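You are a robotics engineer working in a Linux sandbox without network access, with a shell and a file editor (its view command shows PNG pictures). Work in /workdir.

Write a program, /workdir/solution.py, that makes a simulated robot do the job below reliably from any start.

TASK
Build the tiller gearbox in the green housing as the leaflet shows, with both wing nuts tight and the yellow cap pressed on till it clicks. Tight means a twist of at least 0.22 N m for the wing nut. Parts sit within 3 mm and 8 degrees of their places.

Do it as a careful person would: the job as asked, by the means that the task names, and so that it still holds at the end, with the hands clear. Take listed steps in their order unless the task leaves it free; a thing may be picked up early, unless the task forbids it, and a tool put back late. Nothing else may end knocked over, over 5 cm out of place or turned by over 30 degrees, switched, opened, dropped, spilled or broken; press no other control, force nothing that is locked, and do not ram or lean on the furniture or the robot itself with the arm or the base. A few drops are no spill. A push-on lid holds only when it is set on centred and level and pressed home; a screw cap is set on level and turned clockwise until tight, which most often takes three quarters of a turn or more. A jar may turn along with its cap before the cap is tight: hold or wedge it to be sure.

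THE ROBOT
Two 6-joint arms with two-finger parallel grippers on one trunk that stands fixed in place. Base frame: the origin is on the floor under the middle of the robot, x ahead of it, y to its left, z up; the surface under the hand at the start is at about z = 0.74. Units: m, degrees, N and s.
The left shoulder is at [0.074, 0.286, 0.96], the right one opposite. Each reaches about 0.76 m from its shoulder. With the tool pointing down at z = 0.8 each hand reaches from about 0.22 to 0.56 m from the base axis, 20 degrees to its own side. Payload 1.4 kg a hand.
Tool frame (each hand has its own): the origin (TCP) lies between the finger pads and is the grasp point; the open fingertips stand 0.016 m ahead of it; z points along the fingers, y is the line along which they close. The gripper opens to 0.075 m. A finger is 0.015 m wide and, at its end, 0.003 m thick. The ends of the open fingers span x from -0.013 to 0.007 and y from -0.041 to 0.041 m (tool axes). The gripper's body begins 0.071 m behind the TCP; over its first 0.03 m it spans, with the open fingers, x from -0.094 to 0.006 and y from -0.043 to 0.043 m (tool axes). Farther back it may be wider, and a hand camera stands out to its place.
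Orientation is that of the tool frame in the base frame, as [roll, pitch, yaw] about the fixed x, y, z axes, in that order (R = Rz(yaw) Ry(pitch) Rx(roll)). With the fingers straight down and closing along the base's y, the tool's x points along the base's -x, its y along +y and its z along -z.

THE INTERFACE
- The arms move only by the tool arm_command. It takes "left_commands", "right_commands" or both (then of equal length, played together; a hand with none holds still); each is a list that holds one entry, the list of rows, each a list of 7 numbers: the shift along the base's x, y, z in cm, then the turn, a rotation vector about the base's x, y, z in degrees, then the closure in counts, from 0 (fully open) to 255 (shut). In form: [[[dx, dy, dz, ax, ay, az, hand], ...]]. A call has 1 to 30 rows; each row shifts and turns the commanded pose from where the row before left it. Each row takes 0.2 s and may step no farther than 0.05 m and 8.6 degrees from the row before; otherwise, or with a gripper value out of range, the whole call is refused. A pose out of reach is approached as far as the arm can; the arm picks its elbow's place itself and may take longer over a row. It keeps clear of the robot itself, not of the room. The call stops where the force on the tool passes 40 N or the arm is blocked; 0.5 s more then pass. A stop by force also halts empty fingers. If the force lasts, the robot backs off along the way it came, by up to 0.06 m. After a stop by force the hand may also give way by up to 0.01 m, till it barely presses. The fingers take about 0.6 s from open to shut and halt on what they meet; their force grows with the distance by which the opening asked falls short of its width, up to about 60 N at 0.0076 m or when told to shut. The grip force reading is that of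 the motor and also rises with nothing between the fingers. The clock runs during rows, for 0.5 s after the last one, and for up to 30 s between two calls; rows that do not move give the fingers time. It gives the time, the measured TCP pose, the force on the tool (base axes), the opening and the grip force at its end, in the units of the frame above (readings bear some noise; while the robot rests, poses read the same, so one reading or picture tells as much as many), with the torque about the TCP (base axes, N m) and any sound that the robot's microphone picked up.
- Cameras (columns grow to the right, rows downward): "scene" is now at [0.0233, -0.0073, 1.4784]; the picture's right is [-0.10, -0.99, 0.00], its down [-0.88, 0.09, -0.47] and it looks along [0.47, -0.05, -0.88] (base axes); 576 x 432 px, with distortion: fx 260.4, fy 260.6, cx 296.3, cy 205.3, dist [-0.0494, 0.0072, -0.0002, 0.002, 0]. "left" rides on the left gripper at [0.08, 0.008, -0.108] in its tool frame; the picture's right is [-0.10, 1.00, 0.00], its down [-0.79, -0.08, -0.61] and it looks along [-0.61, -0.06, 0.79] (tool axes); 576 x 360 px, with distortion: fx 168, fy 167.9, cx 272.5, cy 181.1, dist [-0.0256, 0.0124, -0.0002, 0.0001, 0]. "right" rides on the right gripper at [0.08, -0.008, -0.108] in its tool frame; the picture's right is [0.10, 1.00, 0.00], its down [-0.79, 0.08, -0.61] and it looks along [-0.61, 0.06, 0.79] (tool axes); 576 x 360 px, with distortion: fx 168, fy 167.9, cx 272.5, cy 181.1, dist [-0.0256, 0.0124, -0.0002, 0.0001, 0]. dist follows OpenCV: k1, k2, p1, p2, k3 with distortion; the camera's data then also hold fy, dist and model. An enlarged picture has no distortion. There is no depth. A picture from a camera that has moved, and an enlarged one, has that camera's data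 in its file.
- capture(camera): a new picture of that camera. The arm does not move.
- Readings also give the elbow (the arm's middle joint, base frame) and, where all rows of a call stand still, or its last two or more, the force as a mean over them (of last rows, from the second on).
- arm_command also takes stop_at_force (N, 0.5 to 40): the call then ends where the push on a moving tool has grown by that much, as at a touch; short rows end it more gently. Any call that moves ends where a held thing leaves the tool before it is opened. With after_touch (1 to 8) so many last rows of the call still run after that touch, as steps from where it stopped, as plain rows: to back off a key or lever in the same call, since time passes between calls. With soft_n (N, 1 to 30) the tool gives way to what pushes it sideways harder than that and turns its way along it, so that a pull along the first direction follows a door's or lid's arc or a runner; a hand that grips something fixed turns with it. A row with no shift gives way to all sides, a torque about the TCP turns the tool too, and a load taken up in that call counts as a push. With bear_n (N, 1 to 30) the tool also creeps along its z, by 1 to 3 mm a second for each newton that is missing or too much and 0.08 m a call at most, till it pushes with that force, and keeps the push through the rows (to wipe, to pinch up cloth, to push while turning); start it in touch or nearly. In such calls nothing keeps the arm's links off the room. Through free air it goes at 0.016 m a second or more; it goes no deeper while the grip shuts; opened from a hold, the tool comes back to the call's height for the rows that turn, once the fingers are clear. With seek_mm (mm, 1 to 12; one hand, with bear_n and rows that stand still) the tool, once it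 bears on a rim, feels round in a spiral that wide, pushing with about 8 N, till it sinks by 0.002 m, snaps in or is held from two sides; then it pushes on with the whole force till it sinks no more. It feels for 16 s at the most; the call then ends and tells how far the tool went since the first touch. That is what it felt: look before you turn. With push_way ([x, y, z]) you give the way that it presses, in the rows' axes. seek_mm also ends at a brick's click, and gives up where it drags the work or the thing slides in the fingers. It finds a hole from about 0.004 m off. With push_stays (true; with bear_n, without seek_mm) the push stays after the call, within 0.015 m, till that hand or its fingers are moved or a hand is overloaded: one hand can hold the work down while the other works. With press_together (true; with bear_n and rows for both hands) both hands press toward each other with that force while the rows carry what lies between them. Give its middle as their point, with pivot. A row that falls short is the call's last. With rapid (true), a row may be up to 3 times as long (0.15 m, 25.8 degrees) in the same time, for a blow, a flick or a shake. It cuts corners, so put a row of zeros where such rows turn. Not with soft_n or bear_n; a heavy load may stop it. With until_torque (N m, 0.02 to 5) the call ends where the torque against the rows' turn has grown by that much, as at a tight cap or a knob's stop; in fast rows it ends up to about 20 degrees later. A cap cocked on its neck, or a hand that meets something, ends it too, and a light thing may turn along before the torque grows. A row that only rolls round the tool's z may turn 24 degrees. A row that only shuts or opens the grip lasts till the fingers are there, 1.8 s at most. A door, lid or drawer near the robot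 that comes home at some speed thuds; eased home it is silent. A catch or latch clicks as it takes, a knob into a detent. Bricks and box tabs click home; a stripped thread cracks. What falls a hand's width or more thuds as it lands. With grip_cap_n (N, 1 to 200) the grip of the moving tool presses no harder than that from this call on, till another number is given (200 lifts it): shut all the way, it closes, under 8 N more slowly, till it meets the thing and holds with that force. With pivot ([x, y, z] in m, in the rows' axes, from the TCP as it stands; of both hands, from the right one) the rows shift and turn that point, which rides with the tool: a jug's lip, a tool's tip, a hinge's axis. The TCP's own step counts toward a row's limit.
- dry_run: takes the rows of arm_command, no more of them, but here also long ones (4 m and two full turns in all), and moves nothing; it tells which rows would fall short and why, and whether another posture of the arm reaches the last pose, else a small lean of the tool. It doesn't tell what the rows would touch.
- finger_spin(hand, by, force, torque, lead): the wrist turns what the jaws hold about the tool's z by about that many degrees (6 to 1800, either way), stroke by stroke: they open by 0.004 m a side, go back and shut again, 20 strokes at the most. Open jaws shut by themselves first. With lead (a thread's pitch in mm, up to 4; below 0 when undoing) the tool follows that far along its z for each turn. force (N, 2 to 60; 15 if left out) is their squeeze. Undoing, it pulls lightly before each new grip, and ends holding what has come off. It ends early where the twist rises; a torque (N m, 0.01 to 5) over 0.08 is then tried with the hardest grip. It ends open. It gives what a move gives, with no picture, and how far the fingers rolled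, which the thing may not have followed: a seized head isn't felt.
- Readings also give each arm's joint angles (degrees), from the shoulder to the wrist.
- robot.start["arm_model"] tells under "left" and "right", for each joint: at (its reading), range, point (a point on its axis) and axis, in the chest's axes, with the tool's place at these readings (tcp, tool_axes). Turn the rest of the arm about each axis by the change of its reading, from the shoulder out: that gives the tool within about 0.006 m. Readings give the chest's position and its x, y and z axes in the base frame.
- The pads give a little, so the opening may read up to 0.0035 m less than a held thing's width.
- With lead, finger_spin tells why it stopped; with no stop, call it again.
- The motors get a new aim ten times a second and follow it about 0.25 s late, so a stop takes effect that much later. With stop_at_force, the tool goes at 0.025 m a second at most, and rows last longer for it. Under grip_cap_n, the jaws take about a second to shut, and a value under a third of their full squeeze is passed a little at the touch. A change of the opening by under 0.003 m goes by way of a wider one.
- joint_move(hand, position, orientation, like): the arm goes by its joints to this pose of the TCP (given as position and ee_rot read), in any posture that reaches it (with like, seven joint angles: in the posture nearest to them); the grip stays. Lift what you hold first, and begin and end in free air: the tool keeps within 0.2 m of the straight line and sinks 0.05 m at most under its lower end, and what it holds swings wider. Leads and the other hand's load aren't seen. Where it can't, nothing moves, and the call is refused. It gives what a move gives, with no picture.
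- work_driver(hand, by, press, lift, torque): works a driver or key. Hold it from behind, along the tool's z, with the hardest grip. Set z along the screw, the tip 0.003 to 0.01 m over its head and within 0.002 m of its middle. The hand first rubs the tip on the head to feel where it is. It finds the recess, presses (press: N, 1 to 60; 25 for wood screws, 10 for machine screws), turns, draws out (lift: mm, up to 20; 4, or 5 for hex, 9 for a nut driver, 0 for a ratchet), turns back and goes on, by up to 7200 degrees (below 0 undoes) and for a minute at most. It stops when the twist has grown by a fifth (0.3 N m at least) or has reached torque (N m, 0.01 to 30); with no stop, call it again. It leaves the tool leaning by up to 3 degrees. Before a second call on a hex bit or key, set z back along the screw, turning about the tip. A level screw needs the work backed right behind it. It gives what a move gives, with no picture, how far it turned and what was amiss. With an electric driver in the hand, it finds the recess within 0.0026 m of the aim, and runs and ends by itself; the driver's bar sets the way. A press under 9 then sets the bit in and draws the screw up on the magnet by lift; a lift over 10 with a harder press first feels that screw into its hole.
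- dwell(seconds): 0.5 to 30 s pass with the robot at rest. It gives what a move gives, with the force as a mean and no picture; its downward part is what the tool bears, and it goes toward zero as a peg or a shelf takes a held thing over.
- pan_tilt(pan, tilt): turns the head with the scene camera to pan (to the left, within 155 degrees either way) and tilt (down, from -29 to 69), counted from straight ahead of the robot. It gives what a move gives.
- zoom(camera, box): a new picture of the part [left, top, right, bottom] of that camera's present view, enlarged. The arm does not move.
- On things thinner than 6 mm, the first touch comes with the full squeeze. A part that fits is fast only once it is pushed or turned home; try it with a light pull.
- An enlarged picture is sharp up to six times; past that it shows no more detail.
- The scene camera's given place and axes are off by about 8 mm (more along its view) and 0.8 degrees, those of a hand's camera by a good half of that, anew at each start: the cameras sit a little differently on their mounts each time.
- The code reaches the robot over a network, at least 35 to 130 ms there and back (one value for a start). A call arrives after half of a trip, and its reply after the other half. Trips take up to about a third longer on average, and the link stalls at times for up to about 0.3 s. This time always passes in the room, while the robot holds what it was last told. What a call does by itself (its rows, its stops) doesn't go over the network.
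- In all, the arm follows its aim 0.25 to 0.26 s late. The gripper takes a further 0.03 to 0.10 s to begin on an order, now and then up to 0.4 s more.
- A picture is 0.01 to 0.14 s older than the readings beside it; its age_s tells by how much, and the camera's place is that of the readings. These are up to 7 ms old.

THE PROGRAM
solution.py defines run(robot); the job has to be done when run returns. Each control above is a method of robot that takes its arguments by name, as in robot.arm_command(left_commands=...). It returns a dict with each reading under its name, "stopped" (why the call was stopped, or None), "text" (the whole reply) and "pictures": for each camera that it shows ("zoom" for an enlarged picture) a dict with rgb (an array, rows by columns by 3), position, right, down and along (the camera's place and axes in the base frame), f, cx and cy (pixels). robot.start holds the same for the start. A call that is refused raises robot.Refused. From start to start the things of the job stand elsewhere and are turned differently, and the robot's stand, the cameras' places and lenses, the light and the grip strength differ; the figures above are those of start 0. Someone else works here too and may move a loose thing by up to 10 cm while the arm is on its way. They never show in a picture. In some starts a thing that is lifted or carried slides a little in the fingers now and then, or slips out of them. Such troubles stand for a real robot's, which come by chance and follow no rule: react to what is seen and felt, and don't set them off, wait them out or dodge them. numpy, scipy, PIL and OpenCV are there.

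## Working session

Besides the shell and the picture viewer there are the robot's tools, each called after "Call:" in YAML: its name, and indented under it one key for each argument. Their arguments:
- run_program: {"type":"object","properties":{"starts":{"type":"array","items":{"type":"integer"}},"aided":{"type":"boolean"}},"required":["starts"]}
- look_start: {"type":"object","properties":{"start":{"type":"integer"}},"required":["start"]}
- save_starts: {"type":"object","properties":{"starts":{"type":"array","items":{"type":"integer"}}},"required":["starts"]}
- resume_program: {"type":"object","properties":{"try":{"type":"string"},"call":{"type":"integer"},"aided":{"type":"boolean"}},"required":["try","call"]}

Start 0 reads:
t: 0.0
left_position: [0.2681, 0.0576, 0.9891]
left_ee_rot: [-179.9, 0.5, 179.9]
left_ft_force: [-0.3, -0.1, -0.2]
left_ft_torque: [0.02, 0.0, -0.03]
left_gripper_width: 0.0754
left_grip_force: 0.1
left_joint angles: [44.0, 16.8, 0.0, 83.0, 79.7, 90.3, 43.9]
left_elbow: [0.1301, 0.2339, 1.2125]
right_position: [0.2298, -0.4979, 0.9882]
right_ee_rot: [-178.7, 0.0, 179.8]
right_ft_force: [0.5, 0.4, -0.8]
right_ft_torque: [-0.03, 0.01, -0.01]
right_gripper_width: 0.0749
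right_grip_force: 0.0
right_joint angles: [-42.3, 3.4, 0.0, 99.3, 76.5, 91.0, -42.1]
right_elbow: [0.0871, -0.324, 1.2273]
chest position: [-0.0001, 0.0001, 0.96]
chest axes: [[1.0, 0.0004, 0.0], [-0.0004, 1.0, 0.0], [0.0, 0.0, 1.0]]
head pan, tilt: [-6.1, 61.7]
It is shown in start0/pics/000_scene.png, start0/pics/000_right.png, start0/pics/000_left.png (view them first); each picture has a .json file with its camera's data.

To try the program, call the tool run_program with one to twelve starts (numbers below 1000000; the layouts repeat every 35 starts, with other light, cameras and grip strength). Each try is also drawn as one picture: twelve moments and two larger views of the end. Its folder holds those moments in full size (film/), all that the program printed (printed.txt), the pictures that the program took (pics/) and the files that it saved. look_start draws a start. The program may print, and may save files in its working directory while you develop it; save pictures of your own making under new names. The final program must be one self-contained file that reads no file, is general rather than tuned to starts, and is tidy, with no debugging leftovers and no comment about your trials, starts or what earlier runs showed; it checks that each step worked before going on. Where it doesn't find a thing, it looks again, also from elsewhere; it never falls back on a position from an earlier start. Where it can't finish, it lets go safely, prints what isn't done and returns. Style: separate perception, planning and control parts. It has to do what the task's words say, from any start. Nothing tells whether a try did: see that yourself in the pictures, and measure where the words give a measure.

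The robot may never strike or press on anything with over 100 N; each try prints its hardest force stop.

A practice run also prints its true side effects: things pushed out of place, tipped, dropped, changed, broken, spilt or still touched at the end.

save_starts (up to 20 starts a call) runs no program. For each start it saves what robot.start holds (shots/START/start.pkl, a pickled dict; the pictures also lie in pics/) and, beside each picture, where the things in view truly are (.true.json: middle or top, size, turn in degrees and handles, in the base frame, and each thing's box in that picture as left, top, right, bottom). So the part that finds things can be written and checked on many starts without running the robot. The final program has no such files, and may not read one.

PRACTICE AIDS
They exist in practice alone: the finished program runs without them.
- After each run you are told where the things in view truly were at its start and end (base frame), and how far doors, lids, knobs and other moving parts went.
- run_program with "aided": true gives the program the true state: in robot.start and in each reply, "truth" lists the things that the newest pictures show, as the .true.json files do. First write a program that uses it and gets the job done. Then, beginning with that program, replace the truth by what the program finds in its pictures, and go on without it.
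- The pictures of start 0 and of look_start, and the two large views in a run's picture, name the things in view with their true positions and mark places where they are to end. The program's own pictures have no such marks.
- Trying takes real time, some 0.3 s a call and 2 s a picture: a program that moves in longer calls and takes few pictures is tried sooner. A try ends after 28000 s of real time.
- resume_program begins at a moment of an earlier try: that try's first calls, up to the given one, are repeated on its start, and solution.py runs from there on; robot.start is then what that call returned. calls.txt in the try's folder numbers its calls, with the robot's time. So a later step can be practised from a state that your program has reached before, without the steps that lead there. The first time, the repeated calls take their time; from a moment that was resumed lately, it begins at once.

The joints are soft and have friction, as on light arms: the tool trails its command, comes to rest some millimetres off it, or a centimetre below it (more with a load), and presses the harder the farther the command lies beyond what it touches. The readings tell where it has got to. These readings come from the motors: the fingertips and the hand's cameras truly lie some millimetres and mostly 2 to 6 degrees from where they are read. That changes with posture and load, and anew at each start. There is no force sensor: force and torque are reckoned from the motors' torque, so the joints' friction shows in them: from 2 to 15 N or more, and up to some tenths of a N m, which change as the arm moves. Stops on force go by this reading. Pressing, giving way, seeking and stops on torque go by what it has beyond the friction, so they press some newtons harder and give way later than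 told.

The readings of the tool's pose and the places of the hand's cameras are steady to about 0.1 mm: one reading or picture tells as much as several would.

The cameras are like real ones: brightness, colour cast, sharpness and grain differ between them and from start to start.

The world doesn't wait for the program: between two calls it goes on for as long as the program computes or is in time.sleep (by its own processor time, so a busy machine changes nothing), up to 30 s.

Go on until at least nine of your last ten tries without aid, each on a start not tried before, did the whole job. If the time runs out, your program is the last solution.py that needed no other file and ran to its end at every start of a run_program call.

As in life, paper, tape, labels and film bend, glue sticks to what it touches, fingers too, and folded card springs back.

```bash
cd /workdir; ls -laR . | head -50; cat start0/pics/*.json; nproc; free -g; python3 -c "import cv2, scipy, numpy; print(cv2.__version__, scipy.__version__, numpy.__version__)"
```

```text
.:
total 16
drwxr-xr-x  4 agent agent 4096 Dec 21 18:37 .
drwxr-xr-x 22 root  root  4096 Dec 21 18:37 ..
drwxr-xr-x  2 agent agent 4096 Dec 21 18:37 pics
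drwxr-xr-x  3 agent agent 4096 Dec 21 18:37 start0

./pics:
total 8
drwxr-xr-x 2 agent agent 4096 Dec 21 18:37 .
drwxr-xr-x 4 agent agent 4096 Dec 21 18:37 ..

./start0:
total 12
drwxr-xr-x 3 agent agent 4096 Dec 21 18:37 .
drwxr-xr-x 4 agent agent 4096 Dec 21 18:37 ..
drwxr-xr-x 2 agent agent 4096 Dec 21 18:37 pics

./start0/pics:
total 964
drwxr-xr-x 2 agent agent   4096 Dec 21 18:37 .
drwxr-xr-x 3 agent agent   4096 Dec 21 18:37 ..
-rw-r--r-- 1 agent agent    278 Jan  1  1970 000_left.json
-rw-r--r-- 1 agent agent 287280 Jan  1  1970 000_left.png
-rw-r--r-- 1 agent agent    278 Jan  1  1970 000_right.json
-rw-r--r-- 1 agent agent 298030 Jan  1  1970 000_right.png
-rw-r--r-- 1 agent agent    277 Jan  1  1970 000_scene.json
-rw-r--r-- 1 agent agent 375619 Jan  1  1970 000_scene.png
{"position": [0.1878, 0.0675, 1.0959], "right": [0.1001, 0.995, -0.0003], "down": [0.7803, -0.0783, 0.6206], "along": [0.6174, -0.0624, -0.7842], "f": 168.0, "cx": 272.5, "cy": 181.1, "fy": 167.9, "dist": [-0.0256, 0.0124, -0.0002, 0.0001, 0], "model": "radial", "age_s": 0.031}{"position": [0.1503, -0.5036, 1.0968], "right": [-0.0944, 0.9953, -0.0216], "down": [0.7864, 0.0879, 0.6115], "along": [0.6105, 0.0408, -0.791], "f": 168.0, "cx": 272.5, "cy": 181.1, "fy": 167.9, "dist": [-0.0256, 0.0124, -0.0002, 0.0001, 0], "model": "radial", "age_s": 0.044}{"position": [0.0233, -0.0073, 1.4784], "right": [-0.105, -0.9945, 0.0], "down": [-0.8754, 0.0924, -0.4744], "along": [0.4718, -0.0498, -0.8803], "f": 260.4, "cx": 296.3, "cy": 205.3, "fy": 260.6, "dist": [-0.0494, 0.0072, -0.0002, 0.002, 0], "model": "radial", "age_s": 0.036}2
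               total        used        free      shared  buff/cache   available
Mem:               3           0           3           0           0           3
Swap:              0           0           0
4.12.0 1.16.1 2.3.5
```

View /workdir/start0/pics/000_scene.png

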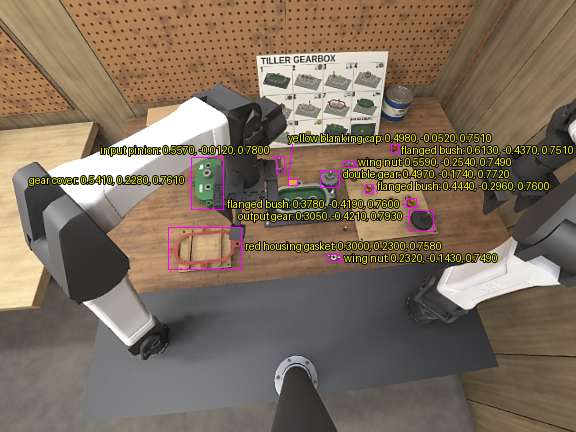

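View /workdir/start0/pics/000_left.png

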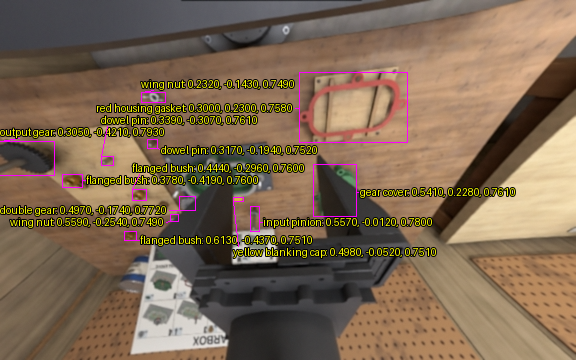

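View /workdir/start0/pics/000_right.png

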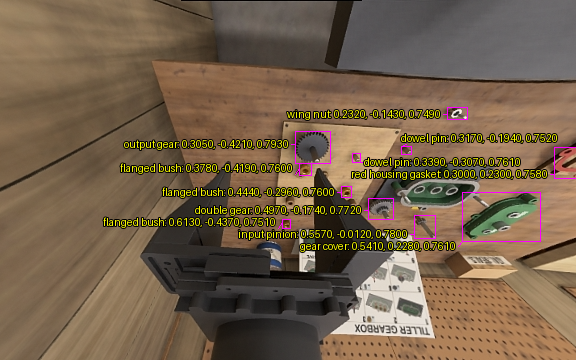

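Call:
save_starts:
  starts: [0,1,2,3,4,5,6,7,8,9,10,11,12,13,14,15,16,17,18,19]

```text
shots/0: start.pkl, pics/000_scene.true.json, pics/000_right.true.json, pics/000_left.true.json
shots/1: start.pkl, pics/000_scene.true.json, pics/000_right.true.json, pics/000_left.true.json
shots/2: start.pkl, pics/000_scene.true.json, pics/000_right.true.json, pics/000_left.true.json
shots/3: start.pkl, pics/000_scene.true.json, pics/000_right.true.json, pics/000_left.true.json
shots/4: start.pkl, pics/000_scene.true.json, pics/000_right.true.json, pics/000_left.true.json
shots/5: start.pkl, pics/000_scene.true.json, pics/000_right.true.json, pics/000_left.true.json
shots/6: start.pkl, pics/000_scene.true.json, pics/000_right.true.json, pics/000_left.true.json
shots/7: start.pkl, pics/000_scene.true.json, pics/000_right.true.json, pics/000_left.true.json
shots/8: start.pkl, pics/000_scene.true.json, pics/000_right.true.json, pics/000_left.true.json
shots/9: start.pkl, pics/000_scene.true.json, pics/000_right.true.json, pics/000_left.true.json
shots/10: start.pkl, pics/000_scene.true.json, pics/000_right.true.json, pics/000_left.true.json
shots/11: start.pkl, pics/000_scene.true.json, pics/000_right.true.json, pics/000_left.true.json
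shots/12: start.pkl, pics/000_scene.true.json, pics/000_right.true.json, pics/000_left.true.json
shots/13: start.pkl, pics/000_scene.true.json, pics/000_right.true.json, pics/000_left.true.json
shots/14: start.pkl, pics/000_scene.true.json, pics/000_right.true.json, pics/000_left.true.json
shots/15: start.pkl, pics/000_scene.true.json, pics/000_right.true.json, pics/000_left.true.json
shots/16: start.pkl, pics/000_scene.true.json, pics/000_right.true.json, pics/000_left.true.json
shots/17: start.pkl, pics/000_scene.true.json, pics/000_right.true.json, pics/000_left.true.json
shots/18: start.pkl, pics/000_scene.true.json, pics/000_right.true.json, pics/000_left.true.json
shots/19: start.pkl, pics/000_scene.true.json, pics/000_right.true.json, pics/000_left.true.json
```

```bash
cd /workdir; ls -R shots | head -30; cat shots/0/pics/*scene.true.json; python3 -c "
import pickle
d=pickle.load(open('shots/0/start.pkl','rb'))
for k,v in d.items():
    if k=='pictures':
        for c,p in v.items(): print(c,{a:(b if a!='rgb' else b.shape) for a,b in p.items()})
    else: print(k,':',v)
"
```

```text
shots:
0
1
10
11
12
13
14
15
16
17
18
19
2
3
4
5
6
7
8
9

shots/0:
pics
start.pkl

shots/0/pics:
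000_left.json
000_left.png
000_left.true.json
{"time_s": 0.0, "things": [{"name": "flanged bush", "centre": [0.613, -0.437, 0.751], "size": [0.026, 0.025, 0.022], "yaw": -56.0, "tilt": 0, "foot_top_z": [0.74, 0.761], "box": [391, 144, 398, 152]}, {"name": "flanged bush", "centre": [0.378, -0.419, 0.76], "size": [0.026, 0.025, 0.022], "yaw": -111.0, "tilt": 0, "foot_top_z": [0.749, 0.77], "box": [406, 198, 416, 207]}, {"name": "flanged bush", "centre": [0.444, -0.296, 0.76], "size": [0.026, 0.025, 0.022], "yaw": -59.0, "tilt": 0, "foot_top_z": [0.749, 0.77], "box": [365, 184, 373, 193]}, {"name": "input pinion", "centre": [0.557, -0.012, 0.78], "size": [0.027, 0.027, 0.081], "yaw": -153.0, "tilt": 0, "foot_top_z": [0.74, 0.821], "box": [276, 156, 284, 173]}, {"name": "double gear", "centre": [0.497, -0.174, 0.772], "size": [0.063, 0.063, 0.065], "yaw": 179.0, "tilt": 0, "foot_top_z": [0.74, 0.805], "box": [320, 170, 339, 187]}, {"name": "output gear", "centre": [0.305, -0.421, 0.793], "size": [0.067, 0.067, 0.089], "yaw": 76.0, "tilt": 0, "foot_top_z": [0.749, 0.838], "box": [409, 210, 433, 231]}, {"name": "dowel pin", "centre": [0.317, -0.194, 0.752], "size": [0.01, 0.01, 0.024], "yaw": 98.0, "tilt": 0, "foot_top_z": [0.74, 0.764]}, {"name": "dowel pin", "centre": [0.339, -0.307, 0.761], "size": [0.01, 0.01, 0.024], "yaw": -165.0, "tilt": 0, "foot_top_z": [0.749, 0.773]}, {"name": "red housing gasket", "centre": [0.3, 0.23, 0.758], "size": [0.209, 0.127, 0.001], "yaw": -90.0, "tilt": 0, "foot_top_z": [0.757, 0.758], "box": [168, 227, 241, 269]}, {"name": "gear cover", "centre": [0.541, 0.228, 0.761], "size": [0.211, 0.127, 0.043], "yaw": -177.0, "tilt": 0, "foot_top_z": [0.74, 0.783], "box": [191, 157, 223, 209]}, {"name": "wing nut", "centre": [0.232, -0.143, 0.749], "size":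 [0.038, 0.016, 0.019], "yaw": 73.0, "tilt": 0, "foot_top_z": [0.74, 0.759], "box": [327, 254, 340, 261]}, {"name": "wing nut", "centre": [0.559, -0.254, 0.749], "size": [0.038, 0.016, 0.019], "yaw": -111.0, "tilt": 0, "foot_top_z": [0.74, 0.759], "box": [343, 161, 354, 167]}, {"name": "yellow blanking cap", "centre": [0.498, -0.052, 0.751], "size": [0.034, 0.034, 0.011], "yaw": -104.0, "tilt": 20, "foot_top_z": [0.738, 0.763], "box": [288, 179, 297, 185]}]}stopped : None
text : t: 0.0
left_position: [0.2681, 0.0576, 0.9891]
left_ee_rot: [-179.9, 0.5, 179.9]
left_ft_force: [-0.3, -0.1, -0.2]
left_ft_torque: [0.02, 0.0, -0.03]
left_gripper_width: 0.0754
left_grip_force: 0.1
left_joint angles: [44.0, 16.8, 0.0, 83.0, 79.7, 90.3, 43.9]
left_elbow: [0.1301, 0.2339, 1.2125]
right_position: [0.2298, -0.4979, 0.9882]
right_ee_rot: [-178.7, 0.0, 179.8]
right_ft_force: [0.5, 0.4, -0.8]
right_ft_torque: [-0.03, 0.01, -0.01]
right_gripper_width: 0.0749
right_grip_force: 0.0
right_joint angles: [-42.3, 3.4, 0.0, 99.3, 76.5, 91.0, -42.1]
right_elbow: [0.0871, -0.324, 1.2273]
chest position: [-0.0001, 0.0001, 0.96]
chest axes: [[1.0, 0.0004, 0.0], [-0.0004, 1.0, 0.0], [0.0, 0.0, 1.0]]
head pan, tilt: [-6.1, 61.7]
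t : 0.0
left_position : [0.2681, 0.0576, 0.9891]
left_ee_rot : [-179.9, 0.5, 179.9]
left_ft_force : [-0.3, -0.1, -0.2]
left_ft_torque : [0.02, 0.0, -0.03]
left_gripper_width : 0.0754
left_grip_force : 0.1
left_joint angles : [44.0, 16.8, 0.0, 83.0, 79.7, 90.3, 43.9]
left_elbow : [0.1301, 0.2339, 1.2125]
right_position : [0.2298, -0.4979, 0.9882]
right_ee_rot : [-178.7, 0.0, 179.8]
right_ft_force : [0.5, 0.4, -0.8]
right_ft_torque : [-0.03, 0.01, -0.01]
right_gripper_width : 0.0749
right_grip_force : 0.0
right_joint angles : [-42.3, 3.4, 0.0, 99.3, 76.5, 91.0, -42.1]
right_elbow : [0.0871, -0.324, 1.2273]
chest position : [-0.0001, 0.0001, 0.96]
chest axes : [[1.0, 0.0004, 0.0], [-0.0004, 1.0, 0.0], [0.0, 0.0, 1.0]]
head pan, tilt : [-6.1, 61.7]
scene {'position': array([ 0.0233, -0.0073,  1.4784]), 'right': array([-0.105 , -0.9945,  0.    ]), 'down': array([-0.8754,  0.0924, -0.4744]), 'along': array([ 0.4718, -0.0498, -0.8803]), 'f': 260.4, 'cx': 296.3, 'cy': 205.3, 'fy': 260.6, 'dist': array([-0.0494,  0.0072, -0.0002,  0.002 ,  0.    ]), 'model': 'radial', 'age_s': 0.036, 'rgb': (432, 576, 3)}
right {'position': array([ 0.1503, -0.5036,  1.0968]), 'right': array([-0.0944,  0.9953, -0.0216]), 'down': array([0.7864, 0.0879, 0.6115]), 'along': array([ 0.6105,  0.0408, -0.791 ]), 'f': 168.0, 'cx': 272.5, 'cy': 181.1, 'fy': 167.9, 'dist': array([-0.0256,  0.0124, -0.0002,  0.0001,  0.    ]), 'model': 'radial', 'age_s': 0.044, 'rgb': (360, 576, 3)}
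left {'position': array([0.1878, 0.0675, 1.0959]), 'right': array([ 1.001e-01,  9.950e-01, -3.000e-04]), 'down': array([ 0.7803, -0.0783,  0.6206]), 'along': array([ 0.6174, -0.0624, -0.7842]), 'f': 168.0, 'cx': 272.5, 'cy': 181.1, 'fy': 167.9, 'dist': array([-0.0256,  0.0124, -0.0002,  0.0001,  0.    ]), 'model': 'radial', 'age_s': 0.031, 'rgb': (360, 576, 3)}
arm_model : {'left': {'at': [44.01, 16.83, 0.0, 83.04, 79.69, 90.27, 43.86], 'range': [[-148.0, 173.0], [-88.0, 118.0], [0.0, 0.0], [2.0, 175.0], [-88.0, 88.0], [2.0, 178.0], [-118.0, 118.0]], 'point': [[0.06, 0.3, -0.0409], [0.0744, 0.2861, 0.0], [0.0744, 0.2861, 0.0], [0.1293, 0.233, 0.2527], [0.3103, 0.0582, 0.2698], [0.3392, 0.0303, 0.1961], [0.3111, 0.0577, 0.1605]], 'axis': [[0.0, 0.0, -1.0], [0.6948, 0.7193, 0.0], [0.0, 0.0, 0.0], [0.6948, 0.7193, 0.0], [0.6948, 0.7193, 0.0], [0.7192, -0.6947, 0.0077], [-0.0087, 0.002, 1.0]], 'slides': [False, False, False, False, False, False, False], 'tcp': [0.2682, 0.0576, 0.0291], 'tool_axes': [[-1.0, 0.0026, -0.0087], [0.0026, 1.0, -0.002], [0.0087, -0.002, -1.0]]}, 'right': {'at': [-42.29, 3.41, 0.0, 99.26, 76.51, 90.97, -42.11], 'range': [[-148.0, 173.0], [-88.0, 118.0], [0.0, 0.0], [2.0, 175.0], [-88.0, 88.0], [2.0, 178.0], [-118.0, 118.0]], 'point': [[0.06, -0.3, -0.0409], [0.0748, -0.3134, 0.0], [0.0748, -0.3134, 0.0], [0.0864, -0.324, 0.2635], [0.273, -0.4937, 0.2684], [0.303, -0.521, 0.1949], [0.2737, -0.4952, 0.1591]], 'axis': [[0.0, 0.0, 1.0], [0.6729, 0.7398, 0.0], [0.0, 0.0, 0.0], [0.6729, 0.7398, 0.0], [0.6729, 0.7398, 0.0], [-0.7397, 0.6728, -0.0144], [-0.0008, -0.0223, -0.9998]], 'slides': [False, False, False, False, False, False, False], 'tcp': [0.2296, -0.498, 0.0282], 'tool_axes': [[-1.0, 0.0032, 0.0007], [0.0032, 0.9997, -0.0223], [-0.0008, -0.0223,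 -0.9998]]}}
```

```bash
cd /workdir; mkdir -p tools view; cat > tools/mont.py <<'E'
import sys
from PIL import Image, ImageDraw
def mont(files,out,cols=3,scale=1.0,labels=None):
    ims=[Image.open(f).convert('RGB') if isinstance(f,str) else f for f in files]
    ims=[i.resize((int(i.width*scale),int(i.height*scale)),Image.LANCZOS) for i in ims]
    w=max(i.width for i in ims);h=max(i.height for i in ims)
    rows=(len(ims)+cols-1)//cols
    M=Image.new('RGB',(w*cols,h*rows))
    d=ImageDraw.Draw(M)
    for k,i in enumerate(ims):
        M.paste(i,((k%cols)*w,(k//cols)*h))
        lab=labels[k] if labels else (files[k][-28:] if isinstance(files[k],str) else str(k))
        d.text(((k%cols)*w+3,(k//cols)*h+3),lab,fill=(255,255,0))
    M.save(out)
if __name__=='__main__':
    mont(sys.argv[4:],sys.argv[1],int(sys.argv[2]),float(sys.argv[3]))
E
python3 tools/mont.py view/a.png 3 1 shots/{0,1,2,3,4,5,6,7,8}/pics/000_scene.png
cat > solution.py <<'E'
import numpy as np
def run(robot):
    r=robot.arm_command(left_commands=[[[-0.5,2.5,0,0,0,0,0]]*16])
    print(r['text'])
    print(r.keys(), r['pictures'].keys())
    r=robot.pan_tilt(pan=-6,tilt=45)
    print(r['text'])
    r=robot.capture(camera='scene')
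    print(r['text'])
    for b in ([250,115,410,235],[255,120,335,180],[320,120,400,180],[255,170,335,230],[320,170,400,230]):
        r=robot.zoom(camera='scene',box=b)
    print(r['text'])
    print({k:v for k,v in r['pictures']['zoom'].items() if k!='rgb'}, r['pictures']['zoom']['rgb'].shape)
    r=robot.pan_tilt(pan=-6,tilt=62)
    r=robot.capture(camera='scene')
    for b in ([250,150,346,222],[340,150,436,222],[160,150,256,222],[160,210,256,282],[250,210,346,282],[340,190,436,262]):
        r=robot.zoom(camera='scene',box=b)
    print(r.get('truth'))
E
```

```text
(no output)
```

View /workdir/view/a.png

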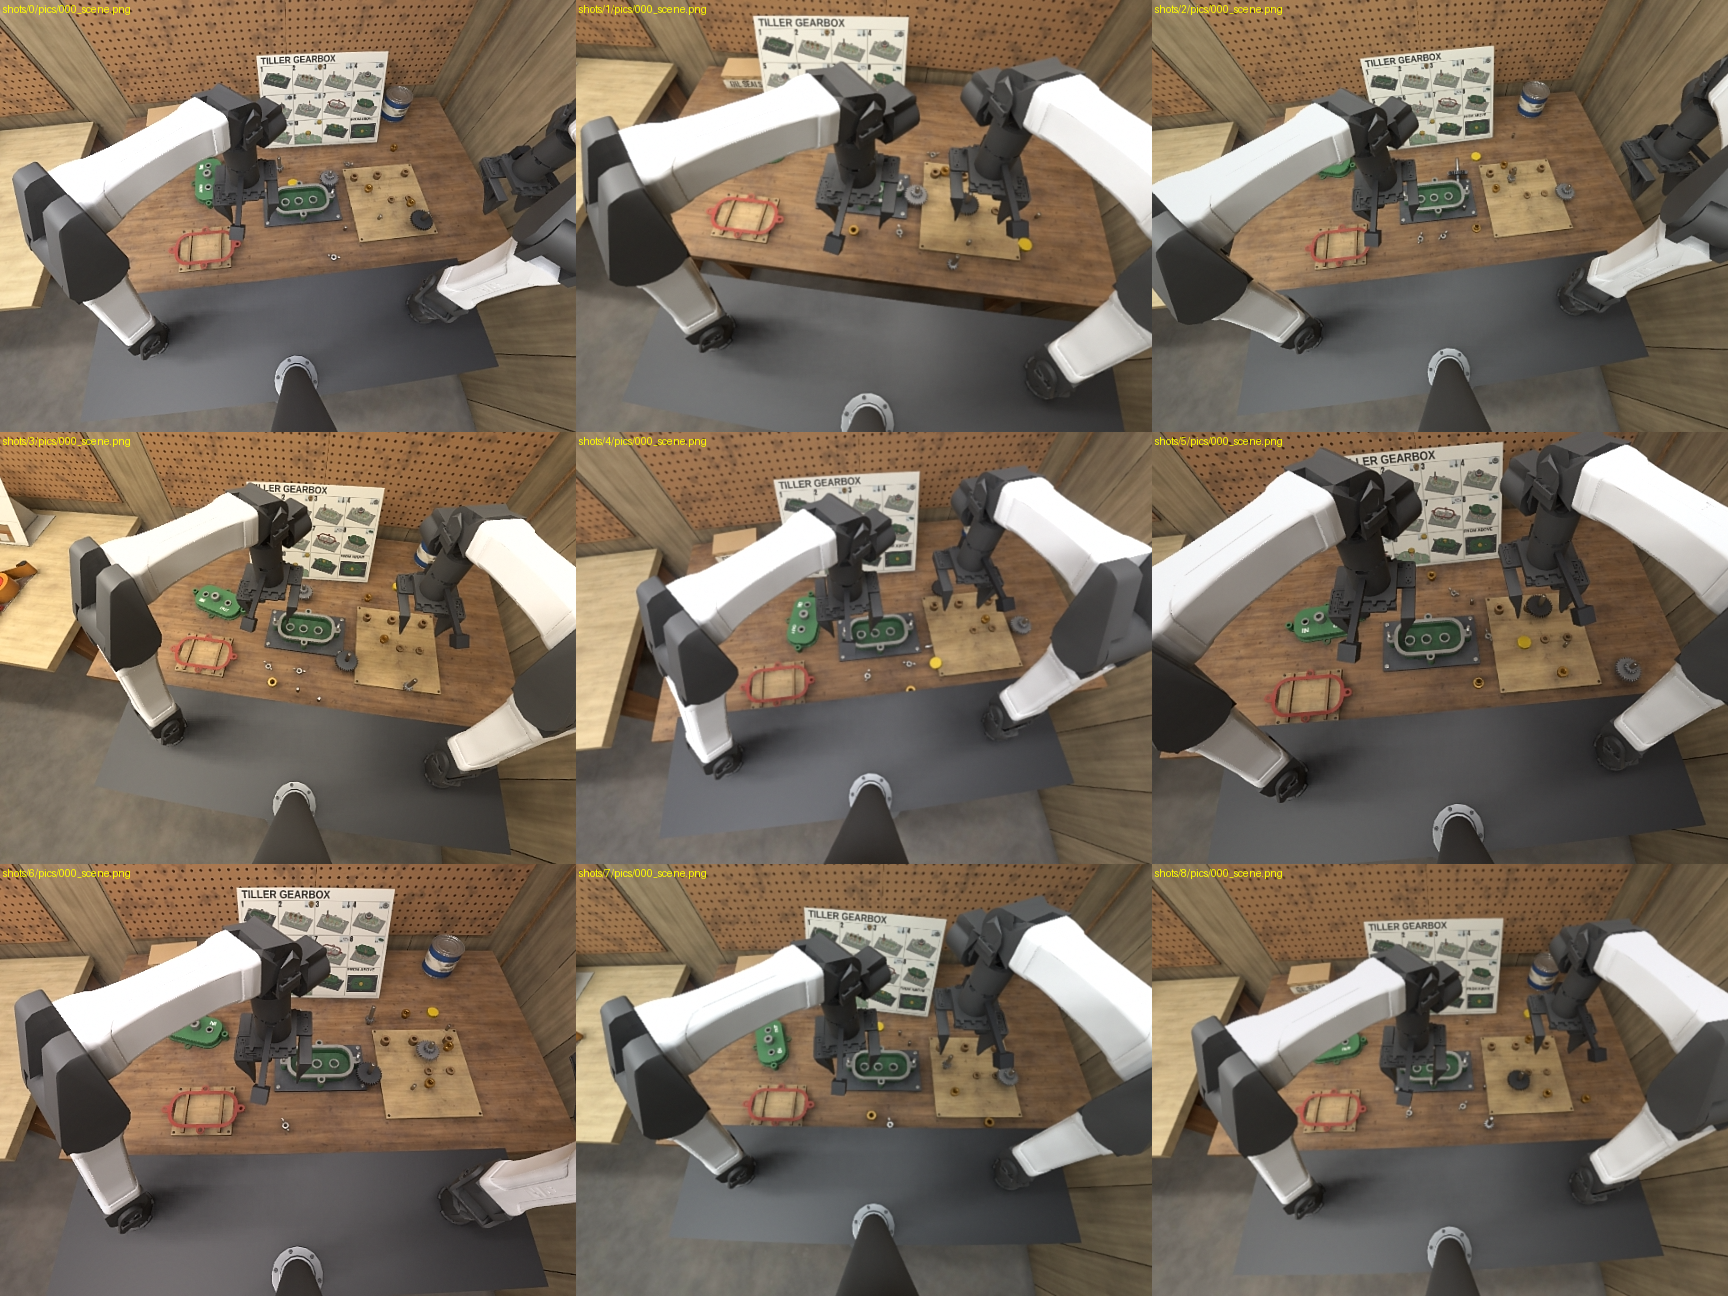

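Call:
run_program:
  starts: [0]
  aided: true

```text
start 0: the program ran to its end; ended at 7 s after 16 calls; force stops 0; side effects: none; picture: runs/002_start0/film.png
truly, at the start (base frame, m): flanged bush middle [0.613, -0.437, 0.751], turned -56.0 degrees; flanged bush middle [0.378, -0.419, 0.76], turned -111.0 degrees; flanged bush middle [0.444, -0.296, 0.76], turned -59.0 degrees; input pinion middle [0.557, -0.012, 0.78], turned -153.0 degrees; double gear middle [0.497, -0.174, 0.772], turned 179.0 degrees; output gear middle [0.305, -0.421, 0.793], turned 76.0 degrees; dowel pin middle [0.317, -0.194, 0.752], turned 98.0 degrees; dowel pin middle [0.339, -0.307, 0.761], turned -165.0 degrees; red housing gasket middle [0.3, 0.23, 0.758], turned -90.0 degrees; gear cover middle [0.541, 0.228, 0.761], turned -177.0 degrees; wing nut middle [0.232, -0.143, 0.749], turned 73.0 degrees; wing nut middle [0.559, -0.254, 0.749], turned -111.0 degrees; yellow blanking cap middle [0.498, -0.052, 0.751], turned -104.0 degrees
truly, at the end (base frame, m): flanged bush middle [0.613, -0.437, 0.751], turned -56.0 degrees; flanged bush middle [0.378, -0.419, 0.76], turned -111.0 degrees; flanged bush middle [0.444, -0.296, 0.76], turned -59.0 degrees; input pinion middle [0.557, -0.012, 0.78], turned -153.0 degrees; double gear middle [0.497, -0.174, 0.772], turned 179.0 degrees; output gear middle [0.305, -0.421, 0.793], turned 76.0 degrees; dowel pin middle [0.317, -0.194, 0.752], turned 98.0 degrees; dowel pin middle [0.339, -0.307, 0.761], turned -165.0 degrees; red housing gasket middle [0.3, 0.23, 0.758], turned -90.0 degrees; gear cover middle [0.541, 0.228, 0.761], turned -177.0 degrees; wing nut middle [0.232, -0.143, 0.749], turned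 73.0 degrees; wing nut middle [0.559, -0.254, 0.749], turned -111.0 degrees; yellow blanking cap middle [0.498, -0.052, 0.751], turned -104.0 degrees
ht_ft_torque: [-0.01, -0.01, 0.0]
right_gripper_width: 0.0749
right_grip_force: 0.0
right_joint angles: [-42.3, 3.4, 0.0, 99.3, 76.5, 91.0, -42.1]
right_elbow: [0.087, -0.3228, 1.2258]
chest position: [-0.0001, 0.0001, 0.96]
chest axes: [[1.0, 0.0, 0.0], [0.0, 1.0, 0.0], [0.0, 0.0, 1.0]]
head pan, tilt: [-6.1, 45.1]
taken
7.15 times; it has an f, cx and cy of its own
{'position': array([ 0.0421, -0.0093,  1.5015]), 'right': array([-0.1054, -0.9944,  0.    ]), 'down': array([-0.7044,  0.0747, -0.7059]), 'along': array([ 0.7019, -0.0744, -0.7083]), 'f': 1861.0, 'cx': -169.5, 'cy': 255.3, 'age_s': 0.019} (435, 576, 3)
[{'name': 'flanged bush', 'centre': [0.613, -0.437, 0.751], 'size': [0.026, 0.025, 0.022], 'yaw': -56.0, 'tilt': 0, 'foot_top_z': [0.74, 0.761]}, {'name': 'flanged bush', 'centre': [0.378, -0.419, 0.76], 'size': [0.026, 0.025, 0.022], 'yaw': -111.0, 'tilt': 0, 'foot_top_z': [0.749, 0.77]}, {'name': 'flanged bush', 'centre': [0.444, -0.296, 0.76], 'size': [0.026, 0.025, 0.022], 'yaw': -59.0, 'tilt': 0, 'foot_top_z': [0.749, 0.77]}, {'name': 'input pinion', 'centre': [0.557, -0.012, 0.78], 'size': [0.027, 0.027, 0.081], 'yaw': -153.0, 'tilt': 0, 'foot_top_z': [0.74, 0.821]}, {'name': 'double gear', 'centre': [0.497, -0.174, 0.772], 'size': [0.063, 0.063, 0.065], 'yaw': 179.0, 'tilt': 0, 'foot_top_z': [0.74, 0.805]}, {'name': 'output gear', 'centre': [0.305, -0.421, 0.793], 'size': [0.067, 0.067, 0.089], 'yaw': 76.0, 'tilt': 0, 'foot_top_z': [0.749, 0.838]}, {'name': 'dowel pin', 'centre': [0.317, -0.194, 0.752], 'size': [0.01, 0.01, 0.024], 'yaw': 98.0, 'tilt': 0, 'foot_top_z': [0.74, 0.764]}, {'name': 'dowel pin',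 'centre': [0.339, -0.307, 0.761], 'size': [0.01, 0.01, 0.024], 'yaw': -165.0, 'tilt': 0, 'foot_top_z': [0.749, 0.773]}, {'name': 'red housing gasket', 'centre': [0.3, 0.23, 0.758], 'size': [0.209, 0.127, 0.001], 'yaw': -90.0, 'tilt': 0, 'foot_top_z': [0.757, 0.758]}, {'name': 'gear cover', 'centre': [0.541, 0.228, 0.761], 'size': [0.211, 0.127, 0.043], 'yaw': -177.0, 'tilt': 0, 'foot_top_z': [0.74, 0.783]}, {'name': 'wing nut', 'centre': [0.232, -0.143, 0.749], 'size': [0.038, 0.016, 0.019], 'yaw': 73.0, 'tilt': 0, 'foot_top_z': [0.74, 0.759]}, {'name': 'wing nut', 'centre': [0.559, -0.254, 0.749], 'size': [0.038, 0.016, 0.019], 'yaw': -111.0, 'tilt': 0, 'foot_top_z': [0.74, 0.759]}, {'name': 'yellow blanking cap', 'centre': [0.498, -0.052, 0.751], 'size': [0.034, 0.034, 0.011], 'yaw': -104.0, 'tilt': 20, 'foot_top_z': [0.738, 0.763]}]
```

```bash
cd /workdir; ls runs/002_start0 runs/002_start0/*/; cat runs/002_start0/calls.txt; head -60 runs/002_start0/printed.txt; python3 tools/mont.py view/a.png 2 1.4 runs/002_start0/pics/00[5-8]_zoom.png
```

```text
runs/002_start0:
calls.txt
film
film.png
pics
printed.txt
solution.py

runs/002_start0/film/:
00_0s.png
01_0s.png
02_5s.png
03_5s.png
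04_5s.png
05_5s.png
06_5s.png
07_7s.png
08_7s.png
09_7s.png
10_7s.png
11_7s.png

runs/002_start0/pics/:
000_left.json
000_left.png
000_right.json
000_right.png
000_scene.json
000_scene.png
004_scene.json
004_scene.png
005_zoom.json
005_zoom.png
006_zoom.json
006_zoom.png
007_zoom.json
007_zoom.png
008_zoom.json
008_zoom.png
009_zoom.json
009_zoom.png
011_scene.json
011_scene.png
012_zoom.json
012_zoom.png
013_zoom.json
013_zoom.png
014_zoom.json
014_zoom.png
015_zoom.json
015_zoom.png
016_zoom.json
016_zoom.png
017_zoom.json
017_zoom.png
1 3.8 s arm_command
2 5.0 s pan_tilt
3 5.1 s capture
4 5.2 s zoom
5 5.2 s zoom
6 5.3 s zoom
7 5.4 s zoom
8 5.4 s zoom
9 6.7 s pan_tilt
10 6.8 s capture
11 6.8 s zoom
12 6.9 s zoom
13 7.0 s zoom
14 7.0 s zoom
15 7.1 s zoom
16 7.2 s zoom
t: 3.8
left_position: [0.1856, 0.4579, 0.9894]
left_ee_rot: [179.7, -0.1, 179.8]
left_ft_force: [-0.4, -0.8, 0.3]
left_ft_torque: [0.02, 0.03, 0.03]
left_gripper_width: 0.0754
left_grip_force: 0.0
left_joint angles: [-42.7, -9.0, 0.0, 110.7, 78.1, 90.3, -42.9]
left_elbow: [0.0439, 0.2838, 1.2234]
right_position: [0.2297, -0.498, 0.9882]
right_ee_rot: [-178.7, -0.1, 179.9]
right_ft_force: [0.4, -0.8, -0.5]
right_ft_torque: [0.01, 0.01, -0.04]
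right_gripper_width: 0.0749
right_grip_force: 0.0
right_joint angles: [-42.3, 3.4, 0.0, 99.3, 76.5, 91.0, -42.1]
right_elbow: [0.087, -0.3228, 1.2258]
left joints allow a turn about the tool's z of: [70.0, -180.0]
chest position: [-0.0001, 0.0001, 0.96]
chest axes: [[1.0, 0.0, 0.0], [0.0, 1.0, 0.0], [0.0, 0.0, 1.0]]
head pan, tilt: [-6.1, 61.7]
dict_keys(['stopped', 'text', 't', 'left_position', 'left_ee_rot', 'left_ft_force', 'left_ft_torque', 'left_gripper_width', 'left_grip_force', 'left_joint angles', 'left_elbow', 'right_position', 'right_ee_rot', 'right_ft_force', 'right_ft_torque', 'right_gripper_width', 'right_grip_force', 'right_joint angles', 'right_elbow', "left joints allow a turn about the tool's z of", 'chest position', 'chest axes', 'head pan, tilt', 'truth', 'pictures']) dict_keys([])
t: 5.0
left_position: [0.1854, 0.4577, 0.9895]
left_ee_rot: [179.7, -0.1, 179.8]
left_ft_force: [0.0, -1.3, -0.3]
left_ft_torque: [0.01, 0.03, 0.02]
left_gripper_width: 0.0754
left_grip_force: 0.1
left_joint angles: [-42.7, -9.0, 0.0, 110.7, 78.2, 90.3, -42.9]
left_elbow: [0.0439, 0.2838, 1.2234]
right_position: [0.2297, -0.498, 0.9882]
right_ee_rot: [-178.7, -0.1, 179.8]
right_ft_force: [-0.1, 0.2, 0.3]
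right_ft_torque: [-0.01, -0.01, 0.0]
right_gripper_width: 0.0749
right_grip_force: 0.0
right_joint angles: [-42.3, 3.4, 0.0, 99.3, 76.5, 91.0, -42.1]
right_elbow: [0.087, -0.3228, 1.2258]
chest position: [-0.0001, 0.0001, 0.96]
chest axes: [[1.0, 0.0, 0.0], [0.0, 1.0, 0.0], [0.0, 0.0, 1.0]]
head pan, tilt: [-6.1, 45.1]
taken
7.15 times; it has an f, cx and cy of its own
{'position': array([ 0.0421, -0.0093,  1.5015]), 'right': array([-0.1054, -0.9944,  0.    ]), 'down': array([-0.7044,  0.0747, -0.7059]), 'along': array([ 0.7019, -0.0744, -0.7083]), 'f': 1861.0, 'cx': -169.5, 'cy': 255.3, 'age_s': 0.019} (435, 576, 3)
[{'name': 'flanged bush', 'centre': [0.613, -0.437, 0.751], 'size': [0.026, 0.025, 0.022], 'yaw': -56.0, 'tilt': 0, 'foot_top_z': [0.74, 0.761]}, {'name': 'flanged bush', 'centre': [0.378, -0.419, 0.76], 'size': [0.026, 0.025, 0.022], 'yaw': -111.0, 'tilt': 0, 'foot_top_z': [0.749, 0.77]}, {'name': 'flanged bush', 'centre': [0.444, -0.296, 0.76], 'size': [0.026, 0.025, 0.022], 'yaw': -59.0, 'tilt': 0, 'foot_top_z': [0.749, 0.77]}, {'name': 'input pinion', 'centre': [0.557, -0.012, 0.78], 'size': [0.027, 0.027, 0.081], 'yaw': -153.0, 'tilt': 0, 'foot_top_z': [0.74, 0.821]}, {'name': 'double gear', 'centre': [0.497, -0.174, 0.772], 'size': [0.063, 0.063, 0.065], 'yaw': 179.0, 'tilt': 0, 'foot_top_z': [0.74, 0.805]}, {'name': 'output gear', 'centre': [0.305, -0.421, 0.793], 'size': [0.067, 0.067, 0.089], 'yaw': 76.0, 'tilt': 0, 'foot_top_z': [0.749, 0.838]}, {'name': 'dowel pin', 'centre': [0.317, -0.194, 0.752], 'size': [0.01, 0.01, 0.024], 'yaw': 98.0, 'tilt': 0, 'foot_top_z': [0.74, 0.764]}, {'name': 'dowel pin', 'centre': [0.339, -0.307, 0.761], 'size': [0.01, 0.01, 0.024], 'yaw': -165.0, 'tilt': 0, 'foot_top_z': [0.749, 0.773]}, {'name': 'red housing gasket',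 'centre': [0.3, 0.23, 0.758], 'size': [0.209, 0.127, 0.001], 'yaw': -90.0, 'tilt': 0, 'foot_top_z': [0.757, 0.758]}, {'name': 'gear cover', 'centre': [0.541, 0.228, 0.761], 'size': [0.211, 0.127, 0.043], 'yaw': -177.0, 'tilt': 0, 'foot_top_z': [0.74, 0.783]}, {'name': 'wing nut', 'centre': [0.232, -0.143, 0.749], 'size': [0.038, 0.016, 0.019], 'yaw': 73.0, 'tilt': 0, 'foot_top_z': [0.74, 0.759]}, {'name': 'wing nut', 'centre': [0.559, -0.254, 0.749], 'size': [0.038, 0.016, 0.019], 'yaw': -111.0, 'tilt': 0, 'foot_top_z': [0.74, 0.759]}, {'name': 'yellow blanking cap', 'centre': [0.498, -0.052, 0.751], 'size': [0.034, 0.034, 0.011], 'yaw': -104.0, 'tilt': 20, 'foot_top_z': [0.738, 0.763]}]
```

View /workdir/runs/002_start0/film.png

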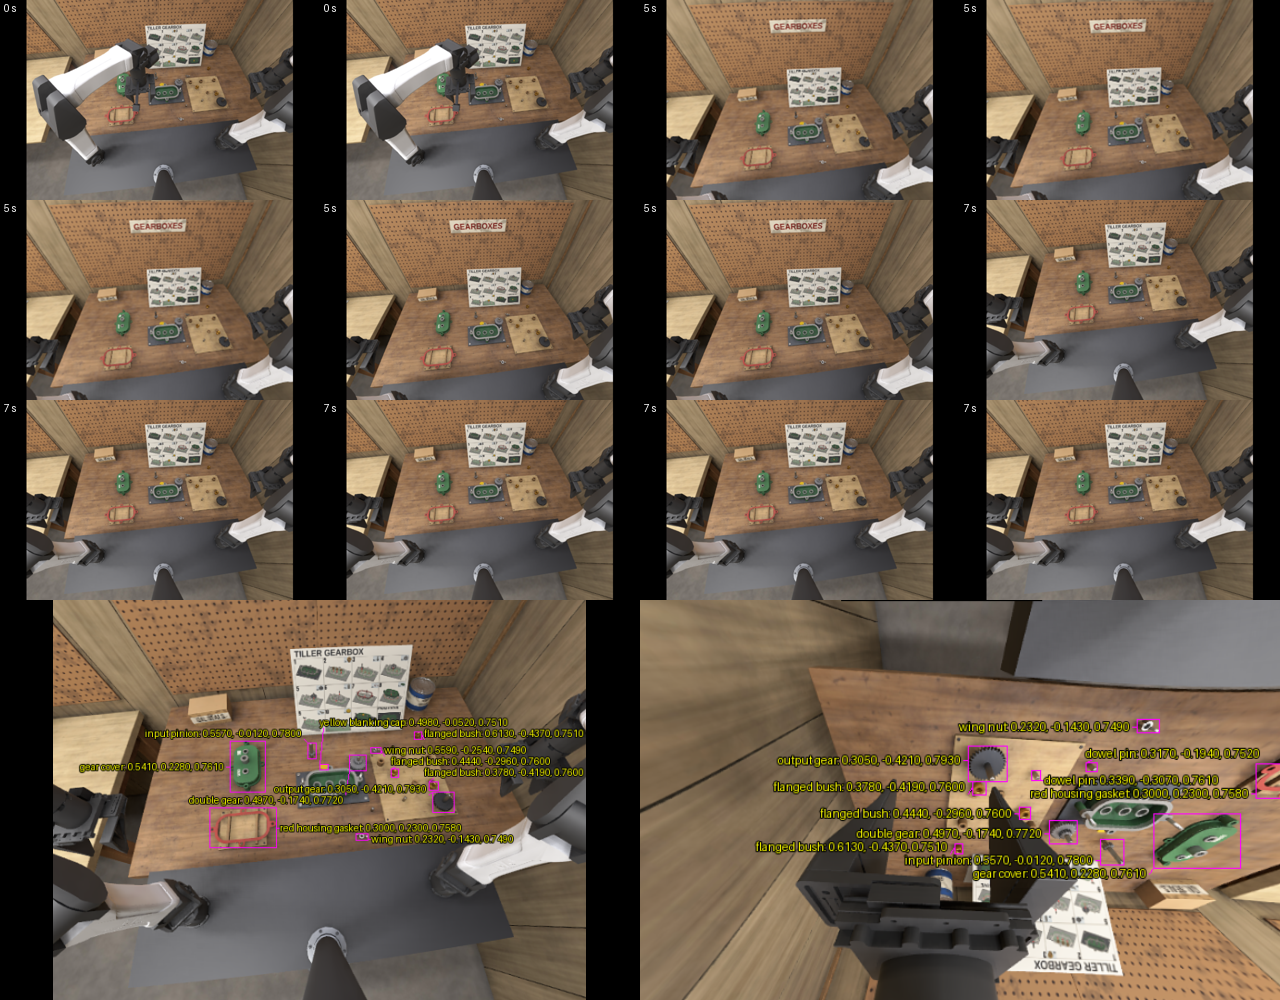

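```bash
cd /workdir; python3 tools/mont.py view/a.png 2 1.4 runs/002_start0/pics/00[5-9]_zoom.png;  python3 tools/mont.py view/b.png 2 1.4 runs/002_start0/pics/01[2-7]_zoom.png
```

```text
(no output)
```

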